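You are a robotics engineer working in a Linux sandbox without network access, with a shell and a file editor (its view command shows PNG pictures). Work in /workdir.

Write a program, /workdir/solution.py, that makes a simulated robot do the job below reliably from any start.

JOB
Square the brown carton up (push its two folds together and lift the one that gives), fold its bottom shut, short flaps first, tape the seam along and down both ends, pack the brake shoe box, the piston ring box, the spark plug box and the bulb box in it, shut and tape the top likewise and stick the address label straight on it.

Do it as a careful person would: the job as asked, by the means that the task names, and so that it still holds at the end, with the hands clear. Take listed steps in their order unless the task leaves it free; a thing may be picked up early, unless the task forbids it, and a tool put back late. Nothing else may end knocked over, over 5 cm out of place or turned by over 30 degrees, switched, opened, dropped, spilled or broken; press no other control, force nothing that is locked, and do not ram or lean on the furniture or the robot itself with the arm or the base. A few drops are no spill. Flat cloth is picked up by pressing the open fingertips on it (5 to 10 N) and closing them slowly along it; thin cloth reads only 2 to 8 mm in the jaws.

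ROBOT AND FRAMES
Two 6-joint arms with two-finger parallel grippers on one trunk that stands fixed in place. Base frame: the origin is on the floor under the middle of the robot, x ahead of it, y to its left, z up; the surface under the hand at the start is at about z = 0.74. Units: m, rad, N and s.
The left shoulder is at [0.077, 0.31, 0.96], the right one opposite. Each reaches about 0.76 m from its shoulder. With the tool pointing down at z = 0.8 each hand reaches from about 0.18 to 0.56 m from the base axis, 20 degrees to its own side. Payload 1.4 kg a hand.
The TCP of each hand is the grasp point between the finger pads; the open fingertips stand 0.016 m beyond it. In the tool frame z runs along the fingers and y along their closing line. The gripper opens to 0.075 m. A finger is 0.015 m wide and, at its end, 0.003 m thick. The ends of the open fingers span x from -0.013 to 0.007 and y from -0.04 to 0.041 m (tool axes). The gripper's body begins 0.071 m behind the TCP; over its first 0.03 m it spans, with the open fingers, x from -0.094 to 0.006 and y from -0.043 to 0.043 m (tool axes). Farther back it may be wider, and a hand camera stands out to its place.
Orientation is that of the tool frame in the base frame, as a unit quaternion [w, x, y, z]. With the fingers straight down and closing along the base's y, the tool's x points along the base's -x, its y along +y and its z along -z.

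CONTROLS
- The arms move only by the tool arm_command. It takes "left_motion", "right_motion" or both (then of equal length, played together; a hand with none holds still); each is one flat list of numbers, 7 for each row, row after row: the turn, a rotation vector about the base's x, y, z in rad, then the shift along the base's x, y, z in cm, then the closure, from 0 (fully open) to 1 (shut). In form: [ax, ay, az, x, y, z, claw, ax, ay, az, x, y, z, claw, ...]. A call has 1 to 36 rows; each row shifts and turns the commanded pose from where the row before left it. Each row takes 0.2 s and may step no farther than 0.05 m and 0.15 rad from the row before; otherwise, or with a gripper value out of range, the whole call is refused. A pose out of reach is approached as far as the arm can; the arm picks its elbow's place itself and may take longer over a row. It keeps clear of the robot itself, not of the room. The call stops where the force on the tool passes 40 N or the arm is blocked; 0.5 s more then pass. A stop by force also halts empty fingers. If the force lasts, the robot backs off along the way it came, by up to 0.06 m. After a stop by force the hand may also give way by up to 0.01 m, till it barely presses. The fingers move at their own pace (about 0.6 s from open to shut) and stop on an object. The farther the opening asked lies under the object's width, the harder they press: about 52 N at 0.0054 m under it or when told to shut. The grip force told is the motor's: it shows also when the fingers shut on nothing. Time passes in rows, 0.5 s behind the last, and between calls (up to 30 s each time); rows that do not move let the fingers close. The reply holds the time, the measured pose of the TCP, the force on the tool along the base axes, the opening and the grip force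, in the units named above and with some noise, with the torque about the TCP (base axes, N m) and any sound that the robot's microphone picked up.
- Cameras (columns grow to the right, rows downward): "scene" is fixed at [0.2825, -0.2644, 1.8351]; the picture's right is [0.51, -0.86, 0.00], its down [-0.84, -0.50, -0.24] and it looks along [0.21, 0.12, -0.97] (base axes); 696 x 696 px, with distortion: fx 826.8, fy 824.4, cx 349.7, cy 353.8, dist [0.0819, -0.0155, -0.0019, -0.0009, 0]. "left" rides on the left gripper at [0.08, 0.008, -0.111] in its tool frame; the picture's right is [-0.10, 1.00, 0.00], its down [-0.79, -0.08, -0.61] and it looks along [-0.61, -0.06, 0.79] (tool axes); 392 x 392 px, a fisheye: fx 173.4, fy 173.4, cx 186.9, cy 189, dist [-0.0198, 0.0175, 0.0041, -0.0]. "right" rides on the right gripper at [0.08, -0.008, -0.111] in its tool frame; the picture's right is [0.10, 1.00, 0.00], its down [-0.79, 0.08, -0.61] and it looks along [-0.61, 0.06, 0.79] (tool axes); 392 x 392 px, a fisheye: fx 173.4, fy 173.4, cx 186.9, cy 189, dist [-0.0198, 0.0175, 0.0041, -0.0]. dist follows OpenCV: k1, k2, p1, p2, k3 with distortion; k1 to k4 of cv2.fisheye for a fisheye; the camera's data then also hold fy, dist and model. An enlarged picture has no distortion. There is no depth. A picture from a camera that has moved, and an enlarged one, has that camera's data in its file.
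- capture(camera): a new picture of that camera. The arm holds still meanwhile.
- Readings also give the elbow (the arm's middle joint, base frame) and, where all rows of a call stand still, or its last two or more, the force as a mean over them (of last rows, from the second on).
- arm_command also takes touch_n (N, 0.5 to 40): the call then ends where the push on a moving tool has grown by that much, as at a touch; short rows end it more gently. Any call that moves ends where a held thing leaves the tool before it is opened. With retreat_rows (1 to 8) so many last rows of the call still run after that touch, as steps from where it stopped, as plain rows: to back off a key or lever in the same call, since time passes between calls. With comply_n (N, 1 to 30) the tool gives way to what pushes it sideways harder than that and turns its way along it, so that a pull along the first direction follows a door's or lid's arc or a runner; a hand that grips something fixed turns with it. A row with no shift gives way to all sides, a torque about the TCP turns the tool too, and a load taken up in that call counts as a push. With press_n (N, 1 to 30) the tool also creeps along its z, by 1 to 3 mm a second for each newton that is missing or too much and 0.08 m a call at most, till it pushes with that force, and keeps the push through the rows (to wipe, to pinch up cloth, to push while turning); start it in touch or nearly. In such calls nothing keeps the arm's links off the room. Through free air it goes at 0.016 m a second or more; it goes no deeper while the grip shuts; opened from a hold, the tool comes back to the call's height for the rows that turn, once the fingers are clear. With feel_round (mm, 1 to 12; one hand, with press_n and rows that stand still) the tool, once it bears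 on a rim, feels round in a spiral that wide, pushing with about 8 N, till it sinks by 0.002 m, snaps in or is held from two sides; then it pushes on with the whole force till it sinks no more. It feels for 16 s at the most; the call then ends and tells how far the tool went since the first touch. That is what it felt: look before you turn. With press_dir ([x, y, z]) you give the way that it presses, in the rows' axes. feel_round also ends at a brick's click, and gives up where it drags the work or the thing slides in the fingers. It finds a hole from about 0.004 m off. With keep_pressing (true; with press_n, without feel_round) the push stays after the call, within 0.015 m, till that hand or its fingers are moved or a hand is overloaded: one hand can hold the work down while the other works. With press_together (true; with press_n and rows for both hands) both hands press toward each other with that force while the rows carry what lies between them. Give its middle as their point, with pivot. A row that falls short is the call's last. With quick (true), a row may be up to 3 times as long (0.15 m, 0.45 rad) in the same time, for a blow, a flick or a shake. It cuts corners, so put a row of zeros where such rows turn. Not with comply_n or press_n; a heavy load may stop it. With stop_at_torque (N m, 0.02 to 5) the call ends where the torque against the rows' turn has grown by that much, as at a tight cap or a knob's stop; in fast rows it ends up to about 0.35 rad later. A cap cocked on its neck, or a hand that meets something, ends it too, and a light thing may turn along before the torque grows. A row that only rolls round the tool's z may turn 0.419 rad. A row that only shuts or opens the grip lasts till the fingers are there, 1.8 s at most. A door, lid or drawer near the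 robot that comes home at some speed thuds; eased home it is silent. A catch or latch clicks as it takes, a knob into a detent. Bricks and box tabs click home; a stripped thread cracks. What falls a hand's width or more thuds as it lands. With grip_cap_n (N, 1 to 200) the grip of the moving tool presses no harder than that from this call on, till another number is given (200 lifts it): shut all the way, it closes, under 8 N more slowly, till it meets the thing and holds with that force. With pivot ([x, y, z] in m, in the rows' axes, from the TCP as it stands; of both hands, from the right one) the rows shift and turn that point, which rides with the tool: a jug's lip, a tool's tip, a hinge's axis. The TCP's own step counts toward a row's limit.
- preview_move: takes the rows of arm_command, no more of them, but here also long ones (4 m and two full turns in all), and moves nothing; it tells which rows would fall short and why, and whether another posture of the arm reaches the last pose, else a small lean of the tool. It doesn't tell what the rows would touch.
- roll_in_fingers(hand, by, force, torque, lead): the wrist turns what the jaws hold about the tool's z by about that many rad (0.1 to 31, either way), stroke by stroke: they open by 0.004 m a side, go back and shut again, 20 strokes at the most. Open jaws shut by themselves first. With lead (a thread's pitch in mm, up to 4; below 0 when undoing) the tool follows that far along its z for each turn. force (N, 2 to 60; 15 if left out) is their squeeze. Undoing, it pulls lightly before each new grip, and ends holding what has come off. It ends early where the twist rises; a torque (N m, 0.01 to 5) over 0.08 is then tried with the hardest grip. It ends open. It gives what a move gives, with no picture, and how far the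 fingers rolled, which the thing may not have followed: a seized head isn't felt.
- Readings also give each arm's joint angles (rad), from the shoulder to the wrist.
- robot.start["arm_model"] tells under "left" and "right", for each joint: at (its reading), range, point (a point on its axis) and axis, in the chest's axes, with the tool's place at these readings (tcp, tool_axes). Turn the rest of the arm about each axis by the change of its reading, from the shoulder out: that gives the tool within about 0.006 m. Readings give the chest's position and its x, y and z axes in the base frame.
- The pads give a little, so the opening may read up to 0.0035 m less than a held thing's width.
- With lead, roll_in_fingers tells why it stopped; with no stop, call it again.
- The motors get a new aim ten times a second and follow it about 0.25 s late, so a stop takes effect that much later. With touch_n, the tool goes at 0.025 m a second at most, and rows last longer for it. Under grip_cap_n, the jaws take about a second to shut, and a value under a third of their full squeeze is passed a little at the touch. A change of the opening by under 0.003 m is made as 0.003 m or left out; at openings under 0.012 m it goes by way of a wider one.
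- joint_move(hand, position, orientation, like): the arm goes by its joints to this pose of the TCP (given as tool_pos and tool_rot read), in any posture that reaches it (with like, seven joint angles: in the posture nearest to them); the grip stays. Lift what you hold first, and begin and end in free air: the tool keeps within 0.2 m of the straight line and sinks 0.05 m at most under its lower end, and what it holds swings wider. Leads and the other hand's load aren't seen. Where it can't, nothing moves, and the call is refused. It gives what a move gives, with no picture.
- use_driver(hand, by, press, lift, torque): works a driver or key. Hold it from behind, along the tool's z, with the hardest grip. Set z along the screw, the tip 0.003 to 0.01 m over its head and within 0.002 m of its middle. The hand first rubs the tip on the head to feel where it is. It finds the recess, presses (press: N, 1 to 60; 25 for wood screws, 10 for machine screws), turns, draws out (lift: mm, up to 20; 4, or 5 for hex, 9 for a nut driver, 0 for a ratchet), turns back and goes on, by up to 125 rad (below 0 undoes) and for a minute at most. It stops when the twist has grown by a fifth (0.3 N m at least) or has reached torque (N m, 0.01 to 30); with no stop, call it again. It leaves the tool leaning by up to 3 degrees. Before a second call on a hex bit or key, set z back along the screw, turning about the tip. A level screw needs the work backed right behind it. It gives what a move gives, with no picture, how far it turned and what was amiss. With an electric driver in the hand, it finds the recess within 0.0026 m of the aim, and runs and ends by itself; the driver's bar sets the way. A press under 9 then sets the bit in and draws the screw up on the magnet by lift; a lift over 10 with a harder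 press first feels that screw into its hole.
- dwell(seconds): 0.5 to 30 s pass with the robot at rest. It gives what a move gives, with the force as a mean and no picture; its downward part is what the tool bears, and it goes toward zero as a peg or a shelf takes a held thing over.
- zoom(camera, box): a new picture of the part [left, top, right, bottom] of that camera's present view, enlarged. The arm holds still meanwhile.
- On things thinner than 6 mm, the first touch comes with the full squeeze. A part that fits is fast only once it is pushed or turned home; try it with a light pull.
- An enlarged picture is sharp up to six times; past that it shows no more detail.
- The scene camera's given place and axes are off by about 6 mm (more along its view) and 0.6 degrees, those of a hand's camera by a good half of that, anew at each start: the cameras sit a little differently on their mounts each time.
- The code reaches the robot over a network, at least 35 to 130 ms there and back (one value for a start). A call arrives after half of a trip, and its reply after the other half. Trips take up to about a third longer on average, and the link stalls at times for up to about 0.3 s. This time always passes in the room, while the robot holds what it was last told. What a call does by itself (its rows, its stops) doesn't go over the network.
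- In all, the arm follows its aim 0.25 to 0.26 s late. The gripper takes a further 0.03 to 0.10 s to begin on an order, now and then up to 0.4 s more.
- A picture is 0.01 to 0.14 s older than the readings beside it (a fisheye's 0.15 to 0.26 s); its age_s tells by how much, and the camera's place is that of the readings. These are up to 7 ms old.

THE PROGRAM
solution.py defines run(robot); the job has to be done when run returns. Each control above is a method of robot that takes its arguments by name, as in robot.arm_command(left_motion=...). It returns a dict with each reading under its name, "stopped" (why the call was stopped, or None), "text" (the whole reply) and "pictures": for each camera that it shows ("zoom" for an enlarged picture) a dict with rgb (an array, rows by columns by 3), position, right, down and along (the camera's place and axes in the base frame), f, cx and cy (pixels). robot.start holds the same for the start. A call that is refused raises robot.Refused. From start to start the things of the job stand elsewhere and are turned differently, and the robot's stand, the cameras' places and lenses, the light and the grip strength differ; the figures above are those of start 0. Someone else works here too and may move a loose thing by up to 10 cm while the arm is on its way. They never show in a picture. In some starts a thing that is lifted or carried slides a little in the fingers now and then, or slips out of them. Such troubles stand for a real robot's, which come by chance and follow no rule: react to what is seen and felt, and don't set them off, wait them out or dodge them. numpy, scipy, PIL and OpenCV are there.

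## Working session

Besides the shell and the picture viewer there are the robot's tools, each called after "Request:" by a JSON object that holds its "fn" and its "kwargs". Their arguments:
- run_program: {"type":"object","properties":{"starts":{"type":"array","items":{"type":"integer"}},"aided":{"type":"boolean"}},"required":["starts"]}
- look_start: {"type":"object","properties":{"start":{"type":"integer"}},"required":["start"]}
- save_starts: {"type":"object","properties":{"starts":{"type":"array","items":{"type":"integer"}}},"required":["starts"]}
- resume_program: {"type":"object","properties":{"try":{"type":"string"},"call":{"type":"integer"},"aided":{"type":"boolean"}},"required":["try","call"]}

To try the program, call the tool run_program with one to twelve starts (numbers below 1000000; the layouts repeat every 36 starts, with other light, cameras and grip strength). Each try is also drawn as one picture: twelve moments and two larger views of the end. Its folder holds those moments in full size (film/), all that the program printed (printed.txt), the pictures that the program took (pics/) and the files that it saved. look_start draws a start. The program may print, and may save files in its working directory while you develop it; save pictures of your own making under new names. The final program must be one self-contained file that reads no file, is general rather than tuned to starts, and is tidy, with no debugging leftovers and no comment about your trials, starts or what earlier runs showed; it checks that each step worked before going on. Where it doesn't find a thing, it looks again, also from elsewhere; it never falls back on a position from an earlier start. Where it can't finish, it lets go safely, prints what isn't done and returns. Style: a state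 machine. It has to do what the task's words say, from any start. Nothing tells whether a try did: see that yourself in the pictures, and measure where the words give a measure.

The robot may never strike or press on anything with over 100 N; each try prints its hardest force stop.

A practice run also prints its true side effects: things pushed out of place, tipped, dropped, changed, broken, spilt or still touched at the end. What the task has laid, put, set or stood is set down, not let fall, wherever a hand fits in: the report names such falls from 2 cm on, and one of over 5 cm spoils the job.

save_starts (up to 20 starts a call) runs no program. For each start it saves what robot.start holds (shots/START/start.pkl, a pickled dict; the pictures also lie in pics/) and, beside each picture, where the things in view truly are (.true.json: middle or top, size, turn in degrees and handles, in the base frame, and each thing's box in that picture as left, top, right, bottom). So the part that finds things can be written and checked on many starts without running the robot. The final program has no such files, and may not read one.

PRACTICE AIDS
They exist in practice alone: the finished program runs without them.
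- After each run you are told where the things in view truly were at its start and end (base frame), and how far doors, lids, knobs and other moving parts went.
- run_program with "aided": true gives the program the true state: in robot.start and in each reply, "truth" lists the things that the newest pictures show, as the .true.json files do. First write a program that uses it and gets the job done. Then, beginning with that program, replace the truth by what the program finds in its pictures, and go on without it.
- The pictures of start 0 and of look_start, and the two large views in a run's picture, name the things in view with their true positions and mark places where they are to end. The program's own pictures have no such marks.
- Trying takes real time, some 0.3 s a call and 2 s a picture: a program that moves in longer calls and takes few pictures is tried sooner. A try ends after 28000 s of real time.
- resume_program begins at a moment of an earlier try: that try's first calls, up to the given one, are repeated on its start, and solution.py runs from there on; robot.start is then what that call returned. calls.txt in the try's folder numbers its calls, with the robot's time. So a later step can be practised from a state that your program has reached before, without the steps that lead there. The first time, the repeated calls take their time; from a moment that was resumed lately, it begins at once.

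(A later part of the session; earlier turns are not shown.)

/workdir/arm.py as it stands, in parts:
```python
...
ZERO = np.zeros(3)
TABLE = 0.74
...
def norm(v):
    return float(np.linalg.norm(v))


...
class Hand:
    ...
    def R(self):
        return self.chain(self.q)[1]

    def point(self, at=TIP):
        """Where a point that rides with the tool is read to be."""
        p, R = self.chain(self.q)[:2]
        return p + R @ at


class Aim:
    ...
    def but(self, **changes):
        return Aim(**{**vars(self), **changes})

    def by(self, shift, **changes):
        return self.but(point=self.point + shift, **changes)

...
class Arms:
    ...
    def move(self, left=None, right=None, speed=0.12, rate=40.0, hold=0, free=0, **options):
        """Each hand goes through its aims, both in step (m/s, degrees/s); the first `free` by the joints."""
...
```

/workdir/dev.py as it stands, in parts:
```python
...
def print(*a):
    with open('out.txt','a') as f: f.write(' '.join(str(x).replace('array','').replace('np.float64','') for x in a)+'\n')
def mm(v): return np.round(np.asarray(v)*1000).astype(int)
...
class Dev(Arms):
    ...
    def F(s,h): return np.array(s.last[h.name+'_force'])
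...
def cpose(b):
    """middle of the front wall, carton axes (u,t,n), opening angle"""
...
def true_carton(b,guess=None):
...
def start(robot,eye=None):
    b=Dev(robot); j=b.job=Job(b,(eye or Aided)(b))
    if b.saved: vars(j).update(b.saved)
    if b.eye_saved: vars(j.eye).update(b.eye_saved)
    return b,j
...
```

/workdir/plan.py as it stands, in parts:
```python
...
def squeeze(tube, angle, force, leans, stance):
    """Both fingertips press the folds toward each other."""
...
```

```bash
cd /workdir && sed -n 1,420p job.py
```

```text
from plan import *

# --------------------------------------------------------------------------
# The job
# --------------------------------------------------------------------------
PACKING_TILTS = (12, 20)
WEIGHTS = {'brake shoe box': 2.5, 'piston ring box': 0.5, 'spark plug box': 0.5, 'bulb box': 0.3}


class Job:
    """A state machine: each state is a method that does one step, checks it and names the next state."""

    def __init__(self, arms, eye):
        self.arms, self.eye = arms, eye
        self.left, self.right = self.hands = arms.hands
        self.state = 'survey'
        self.things = {}              # what stands on the table beside the carton, by name
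        self.carton = None
        self.edges = None             # the table's near and left edge
        self.gun_home = None
        self.packed = {}
        self.strokes = 0              # of tape, two to a seam
        self.heading_for = None       # the carton's yaw at the end of the turn in hand

    # ---- shared ----------------------------------------------------------
    def others(self, *but):
        return [block for name, block in self.things.items() if name not in but]

    def obstacles(self, *but):
        return self.others(*but) + (self.carton.blocks() if self.carton else [])

    def park(self, *hands):
        for hand in hands or self.hands:
            rest = Aim(vec(0.22, 0.5 * hand.side, 1.0), tool(50 * hand.side, 30), hand.aim.grip)
            if norm(hand.point() - rest.point) > 0.03:
                self.arms.travel(hand, rest, self.obstacles())

    def look(self):
        """Parks the hands and looks at the carton."""
        self.park()
        self.carton = self.eye.carton(self.carton)
        return self.carton

    def approach(self, aims_for):
        """Brings the hands to their aims beside the carton, and again if it has been moved meanwhile."""
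        for _ in range(3):
            before = self.carton
            for hand, aim in zip(self.hands, aims_for(before)):
                if aim is not None:
                    self.arms.travel(hand, aim.but(push=ZERO), self.obstacles())
            if not self.eye.moved(before):
                return before
            self.look()
        raise Trouble('the carton does not stay in its place')

    def spot(self, x, y):
        """A place near this one where the carton can turn clear of the table's edge and the label."""
        def cost(xy):
            gap = min(self.things[name].distance(vec(*xy, self.things[name].centre[2])) for name in ('label', 'feeder'))
            return norm(xy - (x, y)) + 3 * max(0, 0.18 - gap)

        least = min(max(self.edges[0] + 0.1, x - 0.025), x)
        return min((vec(u, v) for u in np.linspace(least, x, 4) for v in np.linspace(y - 0.05, y, 6)), key=cost)

    def work_pose(self, upright):
        x = np.clip(self.edges[0] + 0.105, 0.385, 0.45)
        y = np.interp(x, (0.41, 0.45), (-0.075, -0.04) if upright else (-0.11, -0.06))
        return self.spot(x, y), 19 if upright else np.interp(x, (0.41, 0.45), (15, 18))

    # ---- items -----------------------------------------------------------
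    def pick(self, hand, name, choose):
        """Takes an item with the grasp that choose gives for it."""
        for _ in range(3):
            item = self.things[name]
            grasp = choose(item)
            self.arms.travel(hand, grasp.pick.by(0.055 * Z), self.obstacles())
            self.arms.settle(hand)
            self.things[name] = self.eye.item_below(hand, name, item)
            shift = self.things[name].centre - item.centre
            if norm(shift) < 0.02 and abs(wrap(bearing(self.things[name].R[:, 0]) - bearing(item.R[:, 0]), 180)) < 10:
                break
        else:
            raise Trouble('the %s does not stay in its place' % name)
        self.arms.go(hand, grasp.pick.by(shift + 0.03 * Z), grasp.pick.by(shift), speed=0.06)
        self.arms.settle(hand)
        self.arms.grip(hand, SHUT, grip_cap_n=25)
        hand.trim = 0 * hand.trim
        self.check_held(hand, name, grasp.width)
        del self.things[name]
        hand.load, hand.carried = (WEIGHTS[name], ZERO), grasp.balls()
        self.arms.shift(hand, 0.07 * Z)
        self.check_held(hand, name, grasp.width)
        return grasp

    def check_held(self, hand, name, width):
        if abs(hand.width - width) > 0.009:
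            raise Trouble('the %s is not in the %s hand' % (name, hand.name))

    def set_down(self, hand, name, grasp, aim):
        """Lowers the held item until it stands, and lets go of it."""
        self.check_held(hand, name, grasp.width)
        self.arms.go(hand, aim.by(0.012 * Z, grip=SHUT), speed=0.08)
        self.arms.learn(hand)
        self.arms.go(hand, aim.but(grip=SHUT, push=-(2 + hand.load[0]) * Z), speed=0.03, hold=1)
        height = hand.point(ZERO)[2] - aim.point[2]
        hand.load, hand.carried = (0.0, ZERO), NOTHING
        self.arms.go(hand, aim.by(height * Z, grip=closure(grasp.width + 0.009)), hold=3)
        hand.trim = 0 * hand.trim
        return height

    def shelf(self, hand, name, item):
        """The best grasp of an item, with a free place where the hand can put it for the left hand to take."""
        blocks, (near, left) = self.others(name), self.edges
        flat = self.carton.blocks()
        if hand is self.left:
            places = [(vec(x, y, TABLE), blocks + flat) for x in np.arange(near + 0.06, 0.58, 0.025)
                      for y in np.arange(0.155, left - 0.04, 0.025)]
        else:
            places = [(self.carton.c + k * self.carton.a + 2 * CARD * Z, blocks) for k in (0.06, 0.02)]
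        options = []
        for (point, near_by), swing in product(places, (0, 20, -20, 40, -40)):
            way = point - self.left.base
            there = lying(point, bearing(way) + swing, item.size, point[2])
            rim = there.centre + (np.array(list(product((-0.5, 0, 0.5), (-0.5, 0.5), (0,)))) * item.size) @ there.R.T
            gap = min(block.distance(rim).min() for block in near_by)
            if gap > 0.015 and rim[:, 0].min() > near + 0.01 and rim[:, 1].max() < left - 0.01:
                options.append((abs(norm(way[:2]) - 0.36) + abs(swing) / 400 + 3 * max(0, 0.045 - gap)
                                - 0.4 * point[1], there))
        options = [there for _, there in sorted(options, key=lambda pair: pair[0])[:40]]
        best = (-np.inf, None, None)
        for merit, grasp in grasps(hand, item, blocks, range(0, 56, 9), (0, 12, -12), (0, -0.3))[:30]:
            if merit < best[0]:
                break
            for rank, (there, half) in enumerate(product(options, (0, 180))):
                aim = grasp.at(there.centre, bearing(there.R[:, 0]) + half, there.centre[2] - item.size[2] / 2)
                if merit - rank / 200 > best[0] and ease(hand, [aim, aim.by(0.07 * Z)], blocks) > 0.4:
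                    best = merit - rank / 200, grasp, (aim, there)
        return best

    def packing_grasps(self, name, item):
        return grasps(self.left, item, self.others(name), PACKING_TILTS)

    def shelve(self, name):
        """Moves an item to the left, or on to the flat carton first if only the right hand reaches it."""
        plans = {hand: self.shelf(hand, name, self.things[name]) for hand in self.hands
                 if hand is self.left or self.things[name].centre[1] < 0.15 and isinstance(self.carton, Tube)
                 and self.things[name].centre[2] - self.things[name].size[2] / 2 < TABLE + CARD}
        hand = max(plans, key=lambda hand: plans[hand][0] - 0.45 * (hand is self.right))
        first = self.things[name]

        def choose(item):
            if item is not first:
                plans[hand] = self.shelf(hand, name, item)
            if plans[hand][1] is None:
                raise Trouble('the %s is out of reach' % name)
            return plans[hand][1]

        self.park(hand.other)
        grasp = self.pick(hand, name, choose)
        aim, there = plans[hand][2]
        self.arms.travel(hand, aim.by(0.06 * Z, grip=SHUT), self.obstacles())
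        self.set_down(hand, name, grasp, aim)
        self.things[name] = there
        self.arms.shift(hand, 0.07 * Z)

    # ---- the gun ---------------------------------------------------------
    def lift_gun(self, grip):
        hand = self.right
        for _ in range(3):
            gun = self.things['gun']
            if ease(hand, [on_handle(gun, grip)]) < 0.15:
                return False
            self.arms.travel(hand, on_handle(gun, grip).by(0.06 * Z), self.obstacles())
            self.arms.settle(hand)
            self.things['gun'] = self.eye.gun(gun)
            if norm(on_handle(self.things['gun'], grip).point - on_handle(gun, grip).point) < 0.02:
                break
        aim = on_handle(self.things['gun'], grip)
        self.arms.go(hand, aim.by(0.04 * Z), aim, speed=0.06)
        self.arms.settle(hand)
        self.arms.grip(hand, SHUT, grip_cap_n=200)
        hand.trim = 0 * hand.trim
        self.check_held(hand, 'tape gun', 0.023)
        del self.things['gun']
        hand.load = 3.5, grip.T @ (0.03 * X - HANDLE)
        hand.carried = np.array([[*(grip.T @ (centre - HANDLE)), radius] for centre, radius in GUN_BALLS])
        self.arms.shift(hand, 0.06 * Z)
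        self.check_held(hand, 'tape gun', 0.023)
        return True

    def lay_gun(self, gun, grip):
        hand, aim = self.right, on_handle(gun, grip).but(grip=SHUT)
        self.arms.travel(hand, aim.by(0.05 * Z), self.obstacles())
        self.arms.settle(hand)
        self.arms.go(hand, aim, speed=0.04)
        hand.load, hand.carried = (0.0, ZERO), NOTHING
        self.arms.go(hand, aim, hold=1)
        self.arms.grip(hand, closure(0.06))
        hand.trim = 0 * hand.trim
        self.things['gun'] = gun
        self.arms.shift(hand, 0.07 * Z)

    def take_gun(self):
        """The grip for taping can be had only where the gun lies turned to the left."""
        for _ in range(3):
            if self.lift_gun(TAPE_GRIP):
                return
            self.carry_gun(GUN_REST)
        raise Trouble('the tape gun cannot be taken for taping')

    def carry_gun(self, there):
        def merit(grip):
            aims = [on_handle(gun, grip).by(up * Z) for gun in (self.things['gun'], there) for up in (0, 0.06)]
            return min(ease(self.right, aims), 0.7)

        grip = max(CARRY_GRIPS, key=merit)
        if not self.lift_gun(grip):
            raise Trouble('the tape gun is out of reach')
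        self.lay_gun(there, grip)

    # ---- states ----------------------------------------------------------
    def survey(self):
        self.park()
        self.edges, self.things, self.carton = self.eye.survey()
        self.arms.travel(self.right, Aim(vec(0.35, -0.55, 0.92), tool(-30, 20), OPEN), self.obstacles())
        self.things['gun'] = self.gun_home = self.eye.gun(None)
        return 'clear'

    def clear(self):
        """Makes room for the carton, and brings each item to where it can be taken for packing."""
        for _ in range(9):
            self.park()
            self.things.update(self.eye.items(ITEMS, self.things))
            amiss = [name for name in ITEMS if self.in_the_way(self.things[name])
                     or max([merit for merit, _ in self.packing_grasps(name, self.things[name])], default=0) < 0.2]
            if not amiss:
                return 'square'
            self.shelve(min(amiss, key=lambda name: norm(self.things[name].centre - self.left.base)))
        raise Trouble('the items cannot be put in order')

    @staticmethod
    def in_the_way(item):
        return item.centre[1] - abs(item.R[1, :2]) @ item.size[:2] / 2 < 0.1

    def square(self):
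        """Opens the carton between two fingertips, carries it to its place and bends it on till it stays open."""
        arms, tube = self.arms, self.look()
        if abs(tube.angle - 90) < 8:
            return 'stand'
        goal = Tube((np.clip(self.edges[0] + 0.12, 0.42, 0.47), -0.2), 0, 70)

        def pair(tube, angle, force, leans=(15, 5)):
            return squeeze(tube, angle, force, leans, stance)

        def merit(stance):
            aims = squeeze(tube, tube.angle, 0, (15, 5), stance), squeeze(tube, 60, 0, (58, 0), stance)
            return (sum(min(ease(hand, both, self.others()), 0.7) for hand, both in zip(self.hands, zip(*aims)))
                    - abs(stance[0]) * 3 - abs(stance[1] - 6) / 150 - abs(stance[2] - 11) / 100)

        def beside(tube, height):
            return [aim.by(0.02 * hand.side * tube.a + height * Z, push=ZERO)
                    for hand, aim in zip(self.hands, pair(tube, tube.angle, 0))]

        stance = max(product((0, 0.035, -0.035), (-8, 6, 16, 26, 35), (0, 11, 20, 28)), key=merit)
        tube = self.approach(lambda tube: beside(tube, 0.06))
        arms.move(*beside(tube, 0.02), hold=1)
        arms.move(*(aim.but(push=-4 * Z) for aim in beside(tube, 0)), speed=0.04, hold=1)
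        arms.move(*(aim.but(push=-1 * Z) for aim in pair(tube, tube.angle, 0)), speed=0.03)
        first = max(14, tube.angle)
        for leans in ((15, 5), (15, -5), (15, -15), (5, -15), (5, 5)):
            arms.move(*pair(tube, tube.angle, 8, leans), speed=0.06, hold=1)
            arms.move(*pair(tube, first, 18, leans), speed=0.06, hold=1)
            if (self.right.point() - self.left.point()) @ tube.a > -LONG - SHORT - 0.02 and self.right.point()[2] > TABLE + 0.02:
                break
        steps = [pair(tube, angle, force, (np.interp(angle, (14, 60), (leans[0], 58)), np.interp(angle, (14, 60), (leans[1], 0))))
                 for angle, force in ((25, 18), (35, 14), (45, 10), (60, 8)) if angle >= first or angle == 60]
        arms.move(*map(list, zip(*steps)), speed=0.06)
        stance = (stance[0], 6, 11)
        (left, right), (left_end, right_end) = steps[-1], pair(goal, 60, 8, (58, 0))
        arms.move([aim.by(0.012 * Z, push=aim.push * (1, 1, 0) + 2 * Z) for aim in (left, left_end)] + [left_end],
                  [right.by(0.012 * Z), right_end.by(0.012 * Z), right_end], speed=0.06, rate=20)

        def wall(angle, push):
            return right_end.but(point=goal.fold(angle, 0.168) - 0.004 * (sin(angle) * goal.a + cos(angle) * Z), push=push)

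        arms.go(self.right, *(wall(angle, 4 * unit(goal.a - Z)) for angle in (75, 90, 105, 115)), speed=0.06)
        arms.go(self.left, left_end.by(0.01 * goal.a + 0.005 * Z, push=ZERO), left_end.by(0.16 * goal.a + 0.1 * Z, push=ZERO))
        arms.go(self.right, wall(130, -2 * Z), wall(148, -2 * Z), speed=0.06, hold=3)
        arms.go(self.right, *(wall(angle, ZERO) for angle in (130, 115, 100, 85)), speed=0.06)
        arms.shift(self.right, 0.08 * Z - 0.05 * goal.a)
        self.carton = Tube(goal.c + 0.03 * goal.a, 0, 90)
        if abs(self.look().angle - 90) > 10:
            raise Trouble('the carton does not stay square')
        return 'stand'

    def roll(self, tube, box, far_end):
        """Stands a lying carton up by its near upper flap."""
        arms, hand = self.arms, self.left
        way = max(((40, 0.03), (40, 0), (30, 0), (45, 0.05)),
                  key=lambda way: min(ease(hand, roll_up(tube, box, far_end, *way)), 0.9) - way[1])

        def before(tube):
            return roll_up(tube, box, far_end, *way)[0].by(-0.045 * tube.f, grip=closure(0.04))

        tube = self.approach(lambda tube: (before(tube), None))
        aims = roll_up(tube, box, far_end, *way)
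        arms.go(hand, aims[0].but(grip=closure(0.04)), speed=0.08)
        arms.grip(hand, SHUT, grip_cap_n=200)
        if not 0.001 < hand.width < 0.007:
            raise Trouble('the flap is not in the hand')
        arms.go(hand, *aims[1:], speed=0.08, rate=25)
        self.carton = box
        arms.grip(hand, closure(0.03))
        arms.shift(hand, 0.02 * Z - 0.05 * hand.aim.R[:, 2])
        self.look()

    def stand(self):
        self.roll(self.carton, Box(*self.work_pose(False), UPSIDE_DOWN), WALL / 2 + FLAP)
        return 'short_flaps'

    def short_flaps(self):
        """Both hands fold the short flaps in at once, so that their pushes cancel."""
        arms = self.arms

        def both(box, angle, off=0.0, up=0.0):
            return [fold_short(box, hand.name, angle).by(off * hand.side * box.a + up * Z) for hand in self.hands]

        first = min(self.carton.angle['left'], self.carton.angle['right'], 60)
        box = self.approach(lambda box: both(box, first, 0.03, 0.04))
        arms.move(*(aim.but(push=ZERO) for aim in both(box, first, 0.015)))
        arms.learn(*self.hands)
        arms.move(*(aim.but(push=ZERO) for aim in both(box, first)), speed=0.04)
        for angle in (15, 30, 50, 70, 90, 108) + ((122,) if not self.packed else ()):
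            if angle > first:
                arms.move(*both(box, angle), speed=0.05)
                arms.learn(*self.hands)
        for hand in self.hands:
            hand.trim = 0 * hand.trim
        arms.move(*([fold_short(box, hand.name, angle).by(up * Z, push=ZERO) for angle, up in ((95, 0), (70, 0.015), (60, 0.07))]
                    for hand in self.hands), speed=0.08)
        box.angle.update(left=70, right=70)
        box = self.look()
        if min(box.angle['left'], box.angle['right']) < 45:
            raise Trouble('a short flap has sprung back')
        return 'long_flaps'

    def long_flaps(self):
        """The right hand keeps the short flaps down till the near flap covers them, then that flap till the far one is down."""
        arms, left, right = self.arms, self.left, self.right

        def before(box):
            aim = pinch_near(box, box.angle['near'])
            return aim.by(-0.06 * aim.R[:, 2], grip=closure(0.04))

        box = self.approach(lambda box: (before(box), bar(box).by(0.07 * Z)))
        arms.go(left, pinch_near(box, box.angle['near']).but(grip=closure(0.04)), speed=0.08)
        arms.grip(left, SHUT, grip_cap_n=200)
        if not 0.001 < left.width < 0.007:
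            raise Trouble('the near flap is not in the hand')
        arms.go(right, bar(box).but(push=-2 * Z), speed=0.04)

        def rolled(angle):
            return pinch_near(box, angle).but(push=-3 * Z, twist=0.6 * spring('near', angle) * box.a)

        arms.go(left, *(rolled(angle) for angle in (15, 35, 55) if angle > box.angle['near'] or angle == 55), rate=25)
        arms.go(right, right.aim.by(0.08 * Z, push=ZERO))
        arms.go(left, rolled(72), rate=25)
        box.angle.update(near=72, left=90, right=90)
        arms.travel(right, shove_near(box, 72).by(0.04 * Z, push=ZERO), self.obstacles())
        arms.go(right, shove_near(box, 72), speed=0.04)
        arms.go(left, left.aim.by(0.004 * Z, push=ZERO, twist=ZERO, grip=closure(0.016)), hold=2)
        arms.shift(left, -0.07 * left.aim.R[:, 2])
        arms.go(right, shove_near(box, 90).but(push=-18 * Z), speed=0.04)
        if right.point()[2] > box.rim + 0.016:
            raise Trouble('the near flap does not go down')
        box.angle.update(near=90)
        first = min(box.angle['far'], 45)
        beyond = hook_far(box, first).by(0.035 * box.f, push=ZERO)
        arms.travel(left, beyond.by(0.05 * Z), self.obstacles(), beyond)
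        for angle in (15, 30, 45, 60, 75):
            if angle > first:
                arms.go(left, hook_far(box, angle), speed=0.05)
                arms.learn(left)
        left.trim = 0 * left.trim
        arms.go(left, hold_seam(box), speed=0.04)
        arms.go(right, right.aim.by(0.05 * Z, push=ZERO))
        box.angle.update(far=90)
        self.park(right)
        self.carton = self.eye.carton(box)
        if min(self.carton.angle['near'], self.carton.angle['far']) < 75:
            raise Trouble('a long flap is not down')
        return 'tape'

    def tape(self):
        """One stroke up the right end and along the seam to past its middle, while the left hand holds the lid."""
        arms, left, right = self.arms, self.left, self.right
        if left.aim.push[2] == 0:
            hold = hold_seam(self.approach(lambda box: (hold_seam(box).by(0.03 * Z), None)))
            arms.go(left, hold.but(push=ZERO), hold, speed=0.08)
        hold = left.aim
        self.take_gun()
        box = self.carton = self.eye.carton(self.carton)
        arms.travel(right, roller(box, -0.168, -0.051, -60), self.obstacles())
        arms.learn(right)
        arms.go(right, roller(box, -0.133, -0.051, -60), speed=0.05)
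        right.trim = 0 * right.trim
        arms.move([hold.but(push=hold.push - 3.5 * box.a)],
                  [roller(box, -0.123, height, -60, 6.5 * box.a) for height in (-0.051, 0.004)], speed=0.03)
        arms.move(hold, roller(box, -0.133, 0.004, -60))
        arms.go(right, roller(box, -0.133, 0.034, -50), roller(box, -0.1, 0.034, -40), roller(box, -0.1, 0.016, -40),
                *(roller(box, along, 0.016, -40, -7 * Z) for along in (-0.1, 0.017)), speed=0.04, rate=20)
        arms.go(right, roller(box, 0.017, 0.016, -40), roller(box, 0.017, 0.064, -40), roller(box, -0.19, 0.064, -40))
        self.lay_gun(GUN_REST, TAPE_GRIP)
        arms.go(left, hold.but(push=ZERO), hold.by(0.05 * Z, push=ZERO))
        if not self.eye.taped(self.look()):
            raise Trouble('the tape is not on the seam')
        self.strokes += 1
        self.heading_for = None
        return {1: 'turn', 2: 'tip', 3: 'turn', 4: 'label'}[self.strokes]
```

```bash
cd /workdir && sed -n 420,530p job.py; cat dev.py; cat exp.py; cat mk.sh last.sh
```

```text
    def turn_to(self, xy, yaw):
        """Turns and shifts the shut carton between the hands."""
        arms = self.arms
        for _ in range(6):
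            turn = wrap(yaw - self.carton.yaw + 60) - 60
            if abs(turn) < 5 and norm(self.carton.c[:2] - xy) < 0.018:
                self.carton = self.carton.moved(self.carton.c, wrap(self.carton.yaw, 180))
                return
            plan = []

            def beside(aim, height):
                return aim.by(height * Z - 0.025 * unit(aim.push), push=ZERO)

            def above(box):
                plan[:] = turning(self.hands, box, xy, wrap(yaw - box.yaw + 60) - 60, self.others())
                if plan[0] < -0.1:
                    raise Trouble('the corners of the carton are out of reach')
                return beside(plan[1][0], 0.045), beside(plan[2][0], 0.045)

            self.approach(above)
            _, left, right, there = plan
            arms.move(beside(left[0], 0), beside(right[0], 0), speed=0.08)
            arms.move(left[0], right[0], speed=0.04)
            arms.move(left[1:], right[1:], speed=0.07, rate=25, hold=1)
            self.carton = there
            arms.move(*([beside(aims[-1], 0), beside(aims[-1], 0.045)] for aims in (left, right)), speed=0.08)
            self.look()
        raise Trouble('the carton does not turn')

    def tipping_spot(self):
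        x = np.clip(self.edges[0] + 0.1, 0.41, 0.45)
        return self.spot(x, np.interp(x, (0.42, 0.45), (-0.11, -0.09)))

    def turn(self):
        """Brings the other end of the seam to the right."""
        xy, yaw = self.work_pose(True) if self.packed else (self.tipping_spot(), 5)
        self.turn_to(xy, 180 + yaw)
        return 'tape'

    def tip(self):
        """Tips the carton forward on to a long wall, its open end toward the robot."""
        arms = self.arms
        self.turn_to(self.tipping_spot(), 5)
        forward = min(0.065, 0.48 - self.carton.c[0])

        def beside(box, out, up):
            return [tipping(hand, box, forward)[0].by(out * hand.side * box.a - 0.02 * box.f + up * Z) for hand in self.hands]

        box = self.approach(lambda box: beside(box, 0.04, 0.02))
        arms.move(*beside(box, 0.02, 0))
        arms.learn(*self.hands)
        paths = {hand: tipping(hand, box, forward) for hand in self.hands}
        arms.move(*(aims[0].by(0.012 * hand.side * box.a) for hand, aims in paths.items()), speed=0.04)
        held = [[aim.by(0.002 * hand.side * box.a, push=0.3 * Z - 5 * hand.side * box.a) for aim in aims]
                for hand, aims in paths.items()]
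        arms.move(*(aims[0] for aims in held), speed=0.03)
        arms.move(*(aims[1:] for aims in held), speed=0.05, rate=25)
        self.carton = Tube(box.c + forward * box.f, box.yaw, 90, shut=True)
        arms.move(*([aims[-1], aims[-1].by(0.025 * hand.side * box.a + 0.02 * Z)] for hand, aims in paths.items()), speed=0.05)
        for hand in self.hands:
            hand.trim = 0 * hand.trim
        self.look()
        return 'right_up'

    def right_up(self):
        self.roll(self.carton, Box(*self.work_pose(True), UPRIGHT), OUTSIDE[2] / 2)
        return 'pack'

    def pack(self):
        """Two items side by side, and the light ones on top of them."""
        hand, names = self.left, [name for name in ITEMS if name not in self.packed]
        if not names:
            return 'short_flaps'
        name = names[0]
        self.look()
        self.things.update(self.eye.items(names, self.things))

        def choose(item):
            rated = self.packing_grasps(name, item)
            if not rated:
                raise Trouble('the %s cannot be taken as it lies' % name)
            return max(rated, key=lambda pair: pair[0] + min(0.5, room(pair[1])[0]))[1]

        def room(grasp):
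            return max((ease(hand, entry(grasp, self.carton, along, 0, TABLE + 2 * CARD), self.carton.blocks()), along)
                       for along in (-0.01, -0.02, -0.03, -0.04, -0.05))

        if not self.packing_grasps(name, self.things[name]):
            self.shelve(name)
            return 'pack'
        grasp = self.pick(hand, name, choose)
        box, along = self.carton, room(grasp)[1]
        row = -0.037 if len(self.packed) % 2 == 0 else 0.037
        below = [place for place in self.packed.values() if place[0] == row]
        along, under = below[0][1:] if below else (along, TABLE + 2 * CARD)
        over, *down, aim = entry(grasp, box, along, row, under)
        print('pack',name,room(grasp),np.degrees(np.arccos(-grasp.R[2,2])))
        self.arms.travel(hand, over, self.obstacles(), speed=0.15)
        self.check_held(hand, name, grasp.width)
        self.arms.learn(hand)
        self.arms.go(hand, *down, speed=0.08)
        height = self.set_down(hand, name, grasp, aim)
        self.packed[name] = row, along, under + height + grasp.size[2]
        self.arms.go(hand, *(step.but(grip=hand.aim.grip) for step in down[::-1] + [over]), speed=0.1)
        return 'pack'

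    def label(self):
        return None
from job import *
import pickle,glob,os,sys,io,cv2
np.set_printoptions(precision=3,suppress=True,linewidth=170)
def print(*a):
    with open('out.txt','a') as f: f.write(' '.join(str(x).replace('array','').replace('np.float64','') for x in a)+'\n')
def mm(v): return np.round(np.asarray(v)*1000).astype(int)
def project(pic,P):
    d=np.atleast_2d(P)-pic['position']; x=d@pic['right'];y=d@pic['down'];z=d@pic['along']
    m=pic.get('model'); fy=pic.get('fy',pic['f'])
    if m=='fisheye':
        r=np.hypot(x,y)+1e-12; t=np.arctan2(r,z); k=pic['dist']; td=t*(1+k[0]*t**2+k[1]*t**4+k[2]*t**6+k[3]*t**8); a,b=x/r*td,y/r*td
    else:
        a,b=x/z,y/z
        if m=='radial':
            k1,k2,p1,p2,k3=pic['dist']; r2=a*a+b*b; g=1+k1*r2+k2*r2*r2+k3*r2**3
            a,b=a*g+2*p1*a*b+p2*(r2+2*a*a),b*g+p1*(r2+2*b*b)+2*p2*a*b
    return np.column_stack([pic['cx']+pic['f']*a,pic['cy']+fy*b])
def _make(name):
    c=globals()[name]; return c.__new__(c)
class Pk(pickle.Pickler):
    def persistent_id(s,o):
        if type(o).__name__ in ('Aim','Block','Box','Tube','Grasp'): return (type(o).__name__,vars(o))
class Un(pickle.Unpickler):
    def persistent_load(s,p): o=_make(p[0]); o.__dict__.update(p[1]); return o
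def records(f):
    with open(f,'rb') as fh:
        while fh.peek(1): yield Un(fh).load()
class Dev(Arms):
    def __init__(s,robot):
        s.T={}; s.n=0; s.cam=robot.start.get('pictures',{}).get('scene'); s.seen=[]; s.quiet=True; s.job=None; s.saved=None; s.eye_saved=None; s.watch=None
        super().__init__(robot); s.n=0
        if s.clock>0:
            best=[]
            for f in sorted(glob.glob('/workdir/runs/*/log2.pkl'),key=lambda f:int(f[14:-9].split('_')[0]))[::-1][:40]:
                for e in records(f):
                    if abs(e['t']-s.clock)<31: best.append((np.abs(np.array(e['q'])-[h.q for h in s.hands]).max()+0.01*abs(e['t']-s.clock),-len(best),f,e))
            d,_,f,e=min(best); print('resumed',f[14:-9],e['n'],e['job']['state'],'dt %.2f d %.3f'%(e['t']-s.clock,d))
            s.T={**e['T'],**s.T}; s.saved=e['job']; s.n=e['n']; s.cam=e['cam']; s.eye_saved=e.get('eye')
            for h,d in zip(s.hands,e['h']): h.sent,h.sense,h.trim,h.load,h.aim,h.carried=d
    def read(s,r):
        s.n+=1
        if 'clock' in r: s.clock=r['clock']
        if 'left_force' in r: s.last=r
        for t in r.get('truth',[]): s.T[t['name'].replace('brown carton ','')]=t
        s.seen=[t['name'].replace('brown carton ','') for t in r.get('truth',[])]
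        extra=[l for l in r.get('text','').split('\n') if 'sound' in l or 'heard' in l or 'thud' in l]
        if extra: print('  #%d'%s.n,*extra)
        return super().read(r)
    def log(s):
        with open('log2.pkl','ab') as f:
            Pk(f).dump(dict(t=s.clock,n=s.n,T=s.T,seen=s.seen,job={k:v for k,v in vars(s.job).items() if k not in ('arms','eye','left','right','hands')},q=[h.q for h in s.hands],cam=s.cam and {k:v for k,v in s.cam.items() if k!='rgb'},
                eye=s.job.eye.memory(),h=[(h.sent,h.sense,h.trim,h.load,h.aim,h.carried) for h in s.hands]))
    def play(s,commands,**o):
        for h,c in commands.items():
            q=np.array([x[0] for x in c]); ov=np.maximum(JOINT_LOW-q,q-JOINT_HIGH).max(0)
            if ov.max()>0.03: print('  #%d !limit'%(s.n+1),h.name,np.round(np.degrees(np.maximum(ov,0))))
        try: super().play(commands,**o)
        finally:
            s.log()
            if not s.quiet: s.show(*commands)
    def F(s,h): return np.array(s.last[h.name+'_force'])
    def show(s,*hs):
        print('#%d'%s.n,*['%s%s e%s F%s%s'%(h.name[0],mm(h.point(h.aim.at)),mm(h.point(h.aim.at)-h.aim.point),np.round(s.F(h)).astype(int),' w%.1f'%(h.width*1000) if 0.0005<h.width<0.074 else '') for h in hs],s.watch(s) if s.watch else '')
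    def snap(s,cam='scene'):
        p=s.read(s.robot.capture(camera=cam))['pictures'][cam]
        if cam=='scene': s.cam=p
        s.log(); return p
    def wait(s,t): s.read(s.robot.dwell(seconds=t)); s.log()
    def look(s,P,half=0.2,cam='scene'):
        if cam=='scene':
            if s.cam is None: s.snap()
            c=s.cam
        else:
            h=getattr(s,cam); R=h.R; sg=h.side
            c=dict(position=h.point(vec(.08,.008*sg,-.111)),right=R@[-.1*sg,1,0],down=R@[-.79,-.08*sg,-.61],along=R@[-.61,-.06*sg,.79],f=173.4,cx=190,cy=190,model='fisheye',dist=[0,0,0,0])
        u,v=project(c,P)[0]; W=696 if cam=='scene' else 392
        a=min(W/2,half*c['f']/norm(np.array(P)-c['position'])); u=np.clip(u,a,W-a); v=np.clip(v,a,W-a)
        r=s.read(s.robot.zoom(camera=cam,box=[int(u-a),int(v-a),int(u+a),int(v+a)]))['pictures']['zoom']; s.log(); return r
def cpose(b):
    """middle of the front wall, carton axes (u,t,n), opening angle"""
    th=[b.T[n]['now'] if n!='back wall' else 180-b.T[n]['now'] for n in ('left wall','right wall','back wall') if n in b.seen] or [b.T['left wall']['now']]
    t=th[0]; e=vec(cos(t),0,sin(t)); m=vec(-sin(t),0,cos(t)); A=vec(-.12,0,.00175); B=A+.24*X
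    M={'brown carton':('centre',0*X),'left wall':('centre',A+.085*e+.00175*m),'right wall':('centre',B+.085*e-.00175*m),'back wall':('centre',A+.17*e+.12*X+.00175*Z)}
    for s,nm in ((-1,'bottom'),(1,'top')):
        M['front %s flap'%nm]=('pivot',s*.0507*Y); M['back %s flap'%nm]=('pivot',M['back wall'][1]+s*.0507*Y)
        for k in ('left','right'): M['%s %s flap'%(k,nm)]=('pivot',M[k+' wall'][1]+s*.0468*Y)
    ns=[n for n in M if n in b.seen]
    if len(ns)<3: ns=[n for n in M if n in b.T]
    P=np.array([M[n][1] for n in ns]); Q=np.array([b.T[n][M[n][0]] for n in ns])
    R=Rotation.align_vectors(Q-Q.mean(0),P-P.mean(0))[0].as_matrix()
    return Q.mean(0)-R@P.mean(0),R,t
def cmid(b):
    O,R,t=cpose(b); return O+R@vec(.085*cos(t),0,.00175+.085*sin(t)),R
def cs(b):
    O,R,t=cpose(b); return ' '.join(['C',str(mm(cmid(b)[0])),'y%.0f p%.0f'%(bearing(R[:,0])+90,np.degrees(np.arccos(-R[2,1])))+(' r%.0f'%np.degrees(np.arcsin(R[2,0])) if abs(R[2,0])>0.03 else '')+(' th%.0f'%t if abs(t-89)>3 else ''),' '.join('%s=%d%s'%(''.join(w[0] for w in n.split()[:2]),t['now'],'' if n in b.seen else '?') for n,t in sorted(b.T.items()) if 'flap' in n and abs(t['now'])>2.5 and not (b.job.strokes>0 and 'bottom' in n and t['now']>87))])
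def true_carton(b,guess=None):
    O,R,t=cpose(b); c=cmid(b)[0]
    if abs(R[2,1])<0.7:
        f=R[:,1]*np.sign(R[0,1]); return Tube(O if R[2,2]>0 and t<80 or t>100 else c-(0.085*cos(t)*R[:,0]*np.sign(R[2,2])),bearing(f),t,b.job.strokes>0)
    up='bottom' if R[2,1]<0 else 'top'; n=R[:,2]; want=heading(guess.yaw if guess else 0); sg=np.sign(n@want)
    yaw=bearing(n*sg); yaw=yaw if guess is None else guess.yaw+wrap(yaw-guess.yaw)
    B=Box(c,yaw,UPSIDE_DOWN if up=='bottom' else UPRIGHT)
    lr=('left','right') if R[:,0]@B.a<0 else ('right','left'); nf=('front','back') if sg>0 else ('back','front')
    for k,nm in zip(SIDES,lr+nf): B.angle[k]=b.T['%s %s flap'%(nm,up)]['now']
    return B
def true_block(t): return Block(t['centre'],t['size'],rot(Z,t['yaw']))
def true_label(b):
    t=b.T['address label']; return Block(t['centre'],LABEL,rot(Z,t['yaw']+90))
class Aided:
    def __init__(s,b): s.b=b
    def memory(s): return None
    def keep(s,what,pic,**k):
        b=s.b; pic=dict(pic); pic['rgb']=cv2.imencode('.png',pic['rgb'])[1]
        with open('looks.pkl','ab') as f: Pk(f).dump(dict(what=what,pic=pic,n=b.n,state=b.job.state,strokes=b.job.strokes,T=b.T,seen=b.seen,q=[h.q for h in b.hands],w=[h.width for h in b.hands],carried=[h.carried for h in b.hands],**k))
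    def survey(s):
        b=s.b; c=b.snap(); s.keep('survey',c)
        xs=np.arange(0.19,1.0,0.002); ys=np.arange(-0.6,0.7,0.002); Xg,Yg=np.meshgrid(xs,ys,indexing='ij')
        uv=project(c,np.column_stack([Xg.ravel(),Yg.ravel(),0*Xg.ravel()+0.74])).astype(np.float32)
        im=cv2.GaussianBlur(cv2.remap(c['rgb'],uv[:,0].reshape(Xg.shape),uv[:,1].reshape(Xg.shape),cv2.INTER_LINEAR).astype(float)+1,(0,0),1)
        teal=(im[...,1]/im[...,0]>1.15)&(im[...,1]>im[...,2]*0.9)&(im[...,1]>45)
        ne=xs[np.argmax(teal.sum(1)>40)]; le=ys[len(ys)-1-np.argmax(teal[(xs>ne)&(xs<ne+0.35)].sum(0)[::-1]>30)]
        l=true_label(b); things={n:true_block(b.T[n]) for n in ITEMS}
        things.update(label=l,feeder=lying(l.centre+0.026*l.R[:,0],bearing(l.R[:,0]),FEEDER),leaflet=Block((ne+0.55,l.centre[1]-0.33,0.87),(0.2,0.42,0.27)))
        print('edges %.3f %.3f'%(ne,le),cs(b))
        return (ne,le),things,true_carton(b)
    def items(s,names,things):
        s.keep('items',s.b.snap()); return {n:true_block(s.b.T[n]) for n in names}
    def item_below(s,hand,name,item):
        s.keep('item',s.b.snap(hand.name),name=name,hand=hand.name); return true_block(s.b.T[name])
    def gun(s,guess):
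        s.keep('gun',s.b.snap('right'),guess=guess); g=s.b.T['red tape gun']
        if 'red tape gun' not in s.b.seen: print('  gun not seen')
        return lying(g['centre'],g['yaw'],GUN)
    def carton(s,guess):
        b=s.b; p=b.look(guess.c*(1,1,0)+0.85*Z,0.3); r=true_carton(b,guess); s.keep('carton',p,guess=guess,true=r)
        print(' #%d'%b.n,cs(b),'d',mm(r.c-guess.c)[:2],'%.0f'%(r.yaw-guess.yaw)); return r
    def moved(s,guess):
        b=s.b; p=b.look(guess.c*(1,1,0)+0.85*Z,0.3); r=true_carton(b,guess); s.keep('moved',p,guess=guess,true=r)
        return norm(r.c-guess.c)>0.012 or abs(r.yaw-guess.yaw)>5
    def taped(s,box): return True
def start(robot,eye=None):
    b=Dev(robot); j=b.job=Job(b,(eye or Aided)(b))
    if b.saved: vars(j).update(b.saved)
    if b.eye_saved: vars(j.eye).update(b.eye_saved)
    return b,j
def steps(b,j,until=None,loud=()):
    import traceback
    try:
        while j.state and j.state!=until:
            print('==',j.state,'#%d'%b.n,'t%.0f'%b.clock); b.quiet=j.state not in loud; b.watch=cs; b.log()
            j.state=getattr(j,j.state)()
        b.log(); print('== end',j.state,'#%d'%b.n)
    except Exception: print('#%d'%b.n,traceback.format_exc()[-500:])
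def run(robot):
    b,j=start(robot); tube=j.carton; L,R=b.hands; stance=(0,6,11); b.watch=cs
    def trial(leans,f,lift,push=0.0):
        tube=true_carton(b); P=lambda a,f: (lambda l,r:(l,r.by(push*Z,push=r.push*(1,1,0) if push and a<1 else r.push)))(*squeeze(tube,a,f,leans,stance))
        side=lambda o,h: [a.by(o*x.side*tube.a+h*Z,push=ZERO) for x,a in zip(b.hands,P(0,0))]
        b.move(*[[a,c.but(push=-3*Z*(c.R[1,2]<0 or not push))] for a,c in zip(side(0.012,0.01),side(0.012,0))],speed=0.04,hold=1)
        b.move(*P(0,min(f,8)),speed=0.04,hold=1); o=[]
        b.move(*P(0,f),speed=0.04,hold=2); o.append((cpose(b)[2],int(mm(R.point()[2]-TABLE))))
        b.move(*P(lift,f),speed=0.04,hold=2); o.append((cpose(b)[2],int(mm(R.point()[2]-TABLE)),int(mm(cpose(b)[0][2]-TABLE))))
        print(leans,f,o,np.round(b.F(L)),np.round(b.F(R)),mm(L.point()[2]-TABLE))
        b.move(*[[a,c] for a,c in zip(P(0,6),side(0.012,0.01))],speed=0.06)
    for leans,f,up in (((38,0),10,0),((38,0),13,0),((38,0),16,0),((38,30),12,0.006),((38,30),17,0.006),((38,30),24,0),((50,0),14,0),((38,0),24,0)):
        try: trial(leans,f,8,up)
        except Trouble as e: print(leans,f,e)
#!/bin/bash
# concatenates the given modules into solution.py
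python3 - "$@" <<'P'
import sys,re
out=[]
for f in sys.argv[1:]:
    s=open(f).read()
    s=s.split("if __name__=='__main__':")[0]
    s=re.sub(r'^from (kin|lib|dev|vis|arm|job|eye|plan) import \*\n','',s,flags=re.M)
    out.append(s)
src='import json,time\n'+'\n'.join(out)
compile(src,'solution.py','exec')
open('solution.py','w').write(src)
P
#!/bin/bash
cd /workdir; d=$(ls -dt runs/* | head -1); echo $d $(tail -1 $d/calls.txt); grep -v "^ *$" $d/out.txt | python3 -c "
import sys,re
t=sys.stdin.read().replace('\n   C ',' C'); t=re.sub(r' +',' ',t); t=t.replace('[ ','[').replace('( ','(')
print('\n'.join(l[:400] for l in t.strip().split('\n')[-${3:-60}:]))"
rm -f tmp/a.png; f=$(ls $d/pics/*.png 2>/dev/null | grep -v '/000_' | tail -n ${4:-6}); [ -n "$f" ] && python3 montage.py ${1:-3} ${2:-500} tmp/a.png $f; true
```

```bash
cd /workdir && ls runs | tail -70 | tr '\n' ' '; ls runs/011*; cat runs/011*/out.txt 2>/dev/null | head -50; cat runs/011*/printed.txt | head -60; ls old
```

```text
003_start7 004_start7 005_start7 006_start7 007_start10 008_start10 009_start20 010_start20 011_start20 012_start20 013_start34 014_start20 015_start20 016_start20 017_start20 018_start20 019_start20 020_start20 021_start20 021_start7 022_start20 023_start20 024_start20 025_start20 026_start20 027_start20 028_start20 029_start20 030_start20 031_start20 032_start20 033_start20 034_start20 035_start20 036_start20 037_start20 038_start20 039_start20 040_start20 041_start20 042_start20 043_start20 044_start20 045_start20 046_start20 047_start20 048_start20 049_start20 050_start20 051_start20 052_start20 053_start20 054_start20 055_start20 056_start20 057_start20 058_start20 059_start20 060_start20 061_start20 calls.txt
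film
film.png
log.jsonl
out.txt
pics
printed.txt
solution.py
14.5 | l [ 0.449 -0.046  0.754] e[ 8 29 16] r[2 0 1] F[-7 14 11] w0.0 | r [ 0.454 -0.466  0.757] e[  9 -57  15] r[-7 -3 -4] F[ -5 -14   9] w0.0
16.3 | r [ 0.456 -0.463  0.783] e[ 19 -54  -9] r[-10  -4  -3] F[  4 -11  -2] w0.0
   carton [0.452, -0.171, 0.749] -89.0 4  bbf=0 btf=0 bw=178 fbf=0 ftf=0 lbf=0 ltf=0 lw=2
18.3 | l [ 0.448 -0.048  0.755] e[ 8 27 17] r[6 1 2] F[-8 18 14] w0.0 | r [ 0.458 -0.461  0.782] e[ 21 -52 -10] r[-13  -5  -5] F[  2 -16  -2] w0.0
   carton [0.453, -0.171, 0.749] -89.0 3  bbf=0 btf=0 bw=178 fbf=0 ftf=0 lbf=0 ltf=0 lw=2
20.3 | l [ 0.448 -0.05   0.756] e[ 8 25 18] r[10  3  3] F[-8 21 16] w0.0 | r [ 0.469 -0.459  0.781] e[ 32 -50 -10] r[-17  -6  -7] F[  3 -18  -1] w0.0
   carton [0.457, -0.171, 0.749] -87.0 4  bbf=0 btf=0 bw=178 fbf=0 ftf=0 lbf=0 ltf=0 lw=2
22.3 | l [ 0.448 -0.053  0.756] e[ 8 22 19] r[16  4  4] F[-9 24 17] w0.0 | r [ 0.482 -0.454  0.788] e[ 45 -45  -4] r[-20  -9 -10] F[  3 -22   2] w0.0
   carton [0.461, -0.172, 0.742] -85.0 0  bbf=0 btf=0 bw=166 fbf=0 ftf=0 lbf=0 ltf=0 lw=13
dev.py
job_exp.py
kin.py
```

```bash
cd /workdir && grep -l "press_together" runs/*/solution.py; grep -n "press_" runs/011*/solution.py | head; tail -30 runs/011*/solution.py; cat runs/059*/out.txt runs/060*/out.txt runs/061*/out.txt | cut -c1-220
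```

```text
runs/011_start20/solution.py
207:        r=b.path(left=[(None,)],right=[(None,)],hold=6,opts=dict(press_n=f,press_together=True)); b.state()
            p,R=s.pose(cam); sg=1 if cam=='left' else -1
            c=dict(position=p+R@[.08,.008*sg,-.111],right=R@[-.1*sg,1,0],down=R@[-.79,-.08*sg,-.61],along=R@[-.61,-.06*sg,.79],f=173.4,cx=190,cy=190,model='fisheye',dist=[0,0,0,0])
        u,v=project(c,P)[0]; W=696 if cam=='scene' else 392
        a=min(W/2,half*c['f']/np.linalg.norm(np.array(P)-c['position'])); u=np.clip(u,a,W-a); v=np.clip(v,a,W-a)
        return s.take(s.r.zoom(camera=cam,box=[int(u-a),int(v-a),int(u+a),int(v+a)]))['pictures']['zoom']
def guard(f):
    def run(robot):
        import traceback
        try: f(Bot(robot))
        except Exception: print(traceback.format_exc()[-600:])
    return run
def tool(az,tilt,roll=0.):
    """pointing down, leaned outward by tilt toward azimuth az, rolled about its z (degrees)"""
    az,tilt,roll=np.radians([az,tilt,roll])
    return rot(Z,az)@rot(Y,-tilt)@DOWN@rot(Z,roll)

def tip(P,R): return np.asarray(P)-0.016*R[:,2]+0.002*R[:,0]
def carton(b):
    c=b.T['brown carton']; a=np.radians(c['yaw']); u=np.array([np.cos(a),np.sin(a),0]); w=np.cross(Z,u)
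    O=np.array(c['centre']); O[2]=0.74
    return O,u,w

@guard
def run(b):
    O,u,w=carton(b); b.show(*H)
    b.go('right',b.cmd['right'][0]+0.05*Z-0.008*w,v=0.01); b.state()
    for f in (18,22,26,30,30):
        r=b.path(left=[(None,)],right=[(None,)],hold=6,opts=dict(press_n=f,press_together=True)); b.state()
        if b.T['left wall']['now']>10: break
    b.look(O+0.08*u,0.35);b.snap('right')
resumed 058_start20 39 square dt -0.10 d 0.007
(15, 5) 18 [(2.0, np.int64(1)), (8.2, np.int64(20), np.int64(2))] [-7. 20.  9.] [ -1. -15.  -2.] 2
(15, -5) 18 [(2.0, np.int64(-1)), (8.4, np.int64(18), np.int64(2))] [-3. 21. 11.] [ -1. -14.  -1.] 2
(15, -15) 18 [(2.0, np.int64(-3)), (9.4, np.int64(20), np.int64(2))] [-4. 21. 10.] [ -0. -16.  -1.] 2
resumed 058_start20 39 square dt -0.10 d 0.007
(15, 5) 13 [(2.0, 1), (2.0, 21, 8)] [-7. 16.  9.] [ -0. -12.  -2.] 1
(15, -12) 13 [(2.0, -2), (2.0, 18, 8)] [-5. 16. 10.] [ -3. -11.  -2.] 1
(15, 5) 9 [(2.0, 1), (2.0, 21, 7)] [-2. 10. 10.] [ 0. -9. -3.] 1
(15, -12) 9 [(2.0, -2), (2.0, 18, 8)] [-4. 11.  9.] [-1. -7. -2.] 1
(0, -12) 9 [(2.0, -2), (2.0, 19, 8)] [-2. 11.  9.] [-2. -9. -2.] 2
  #65 !limit left [0. 0. 5. 0. 0. 0.]
  #66 !limit left [0. 0. 4. 0. 0. 0.]
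  #67 !limit left [0. 0. 4. 0. 0. 0.]
  #68 !limit left [0. 0. 4. 0. 0. 0.]
(-12, -12) 9 [(2.0, -2), (2.0, 16, 7)] [ 3.  9. 15.] [-1. -6. -2.] 2
  #69 !limit left [0. 0. 5. 0. 0. 0.]
  #70 !limit left [0. 0. 5. 0. 0. 0.]
(25, -12) 9 [(2.0, -2), (2.0, 19, 8)] [-6. 13. 12.] [-1. -6. -2.] 0
(15, 15) 18 [(2.0, 3), (2.0, 24, 8)] [-2. 21. 10.] [ -3. -14.  -3.] 1
(15, -12) 6 [(2.0, -2), (2.0, 19, 8)] [-5. 11. 12.] [-1. -4. -3.] 0
resumed 058_start20 39 square dt -0.10 d 0.007
(38, 0) 10 [(2.0, 0), (2.0, 19, 7)] [-4. 12. 11.] [-1. -8. -3.] 0
(38, 0) 13 [(2.0, 0), (2.0, 20, 8)] [-2. 16. 11.] [  2. -11.  -2.] 0
(38, 0) 16 [(2.0, 0), (2.0, 20, 8)] [-4. 20. 12.] [ -2. -13.  -3.] 1
(38, 30) 12 [(2.0, 11), (2.0, 32, 8)] [-6. 18. 14.] [-1. -9. -3.] 0
(38, 30) 17 [(2.0, 9), (2.0, 33, 9)] [-6. 22. 12.] [ -1. -14.  -3.] 1
(38, 30) 24 a move was cut short: stopped in row 6 (right hand): the force on the tool passed its limit at 40 N (the readings are from after the
(50, 0) 14 [(2.0, 0), (2.0, 18, 7)] [-2. 16. 11.] [ -2. -11.  -3.] 0
(38, 0) 24 a move was cut short: stopped in row 4 (left hand): the force on the tool passed its limit at 40 N (the readings are from after the 
```

```bash
cd /workdir && grep -n "def square" -A42 old/job_exp.py | head -90
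```

```text
(no output)
```

```bash
cd /workdir && cat > exp.py <<'E'
def run(robot):
    global MOST_GIVE
    MOST_GIVE=0.115
    b,j=start(robot); L,R=b.hands; stance=(0,6,11); b.watch=cs
    def trial(leans,forces):
        tube=true_carton(b); P=lambda a,f: squeeze(tube,a,f,leans,stance)
        side=lambda o,h: [a.by(o*x.side*tube.a+h*Z,push=ZERO) for x,a in zip(b.hands,P(0,0))]
        b.move(*[[a,c.but(push=-3*Z)] for a,c in zip(side(0.012,0.01),side(0.012,0))],speed=0.04,hold=1)
        b.move(*P(0,8),speed=0.04,hold=1); o=[]
        b.move(*P(8,10),speed=0.04)
        for f in forces:
            if f<=20: b.move(*P(8,f),speed=0.04,hold=2)
            else: b.move(P(8,f)[0].by(-0.0056*(f-20)*tube.a),speed=0.04,hold=2)
            o.append('%d:%.0f(%d,%d)'%(f,cpose(b)[2],b.F(L)[1],b.F(R)[1]))
            if cpose(b)[2]>6: break
        print(leans,*o,'z',mm(R.point()[2]-TABLE),mm(L.point()[2]-TABLE),'gap',mm(norm(R.point()-L.point())))
        b.move(P(8,min(f,20))[0],speed=0.06)
        b.move(*P(8,8),speed=0.06)
        b.move(*[[a,c] for a,c in zip(P(0,6),side(0.012,0.01))],speed=0.04)
    for leans in ((15,5),(15,-8),(15,-20),(3,-8),(28,-8),(15,15)):
        try: trial(leans,(14,16,18,20,22,24,26))
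        except Trouble as e: print(leans,e); break
E
./mk.sh arm.py plan.py job.py dev.py exp.py
```

```text
(no output)
```

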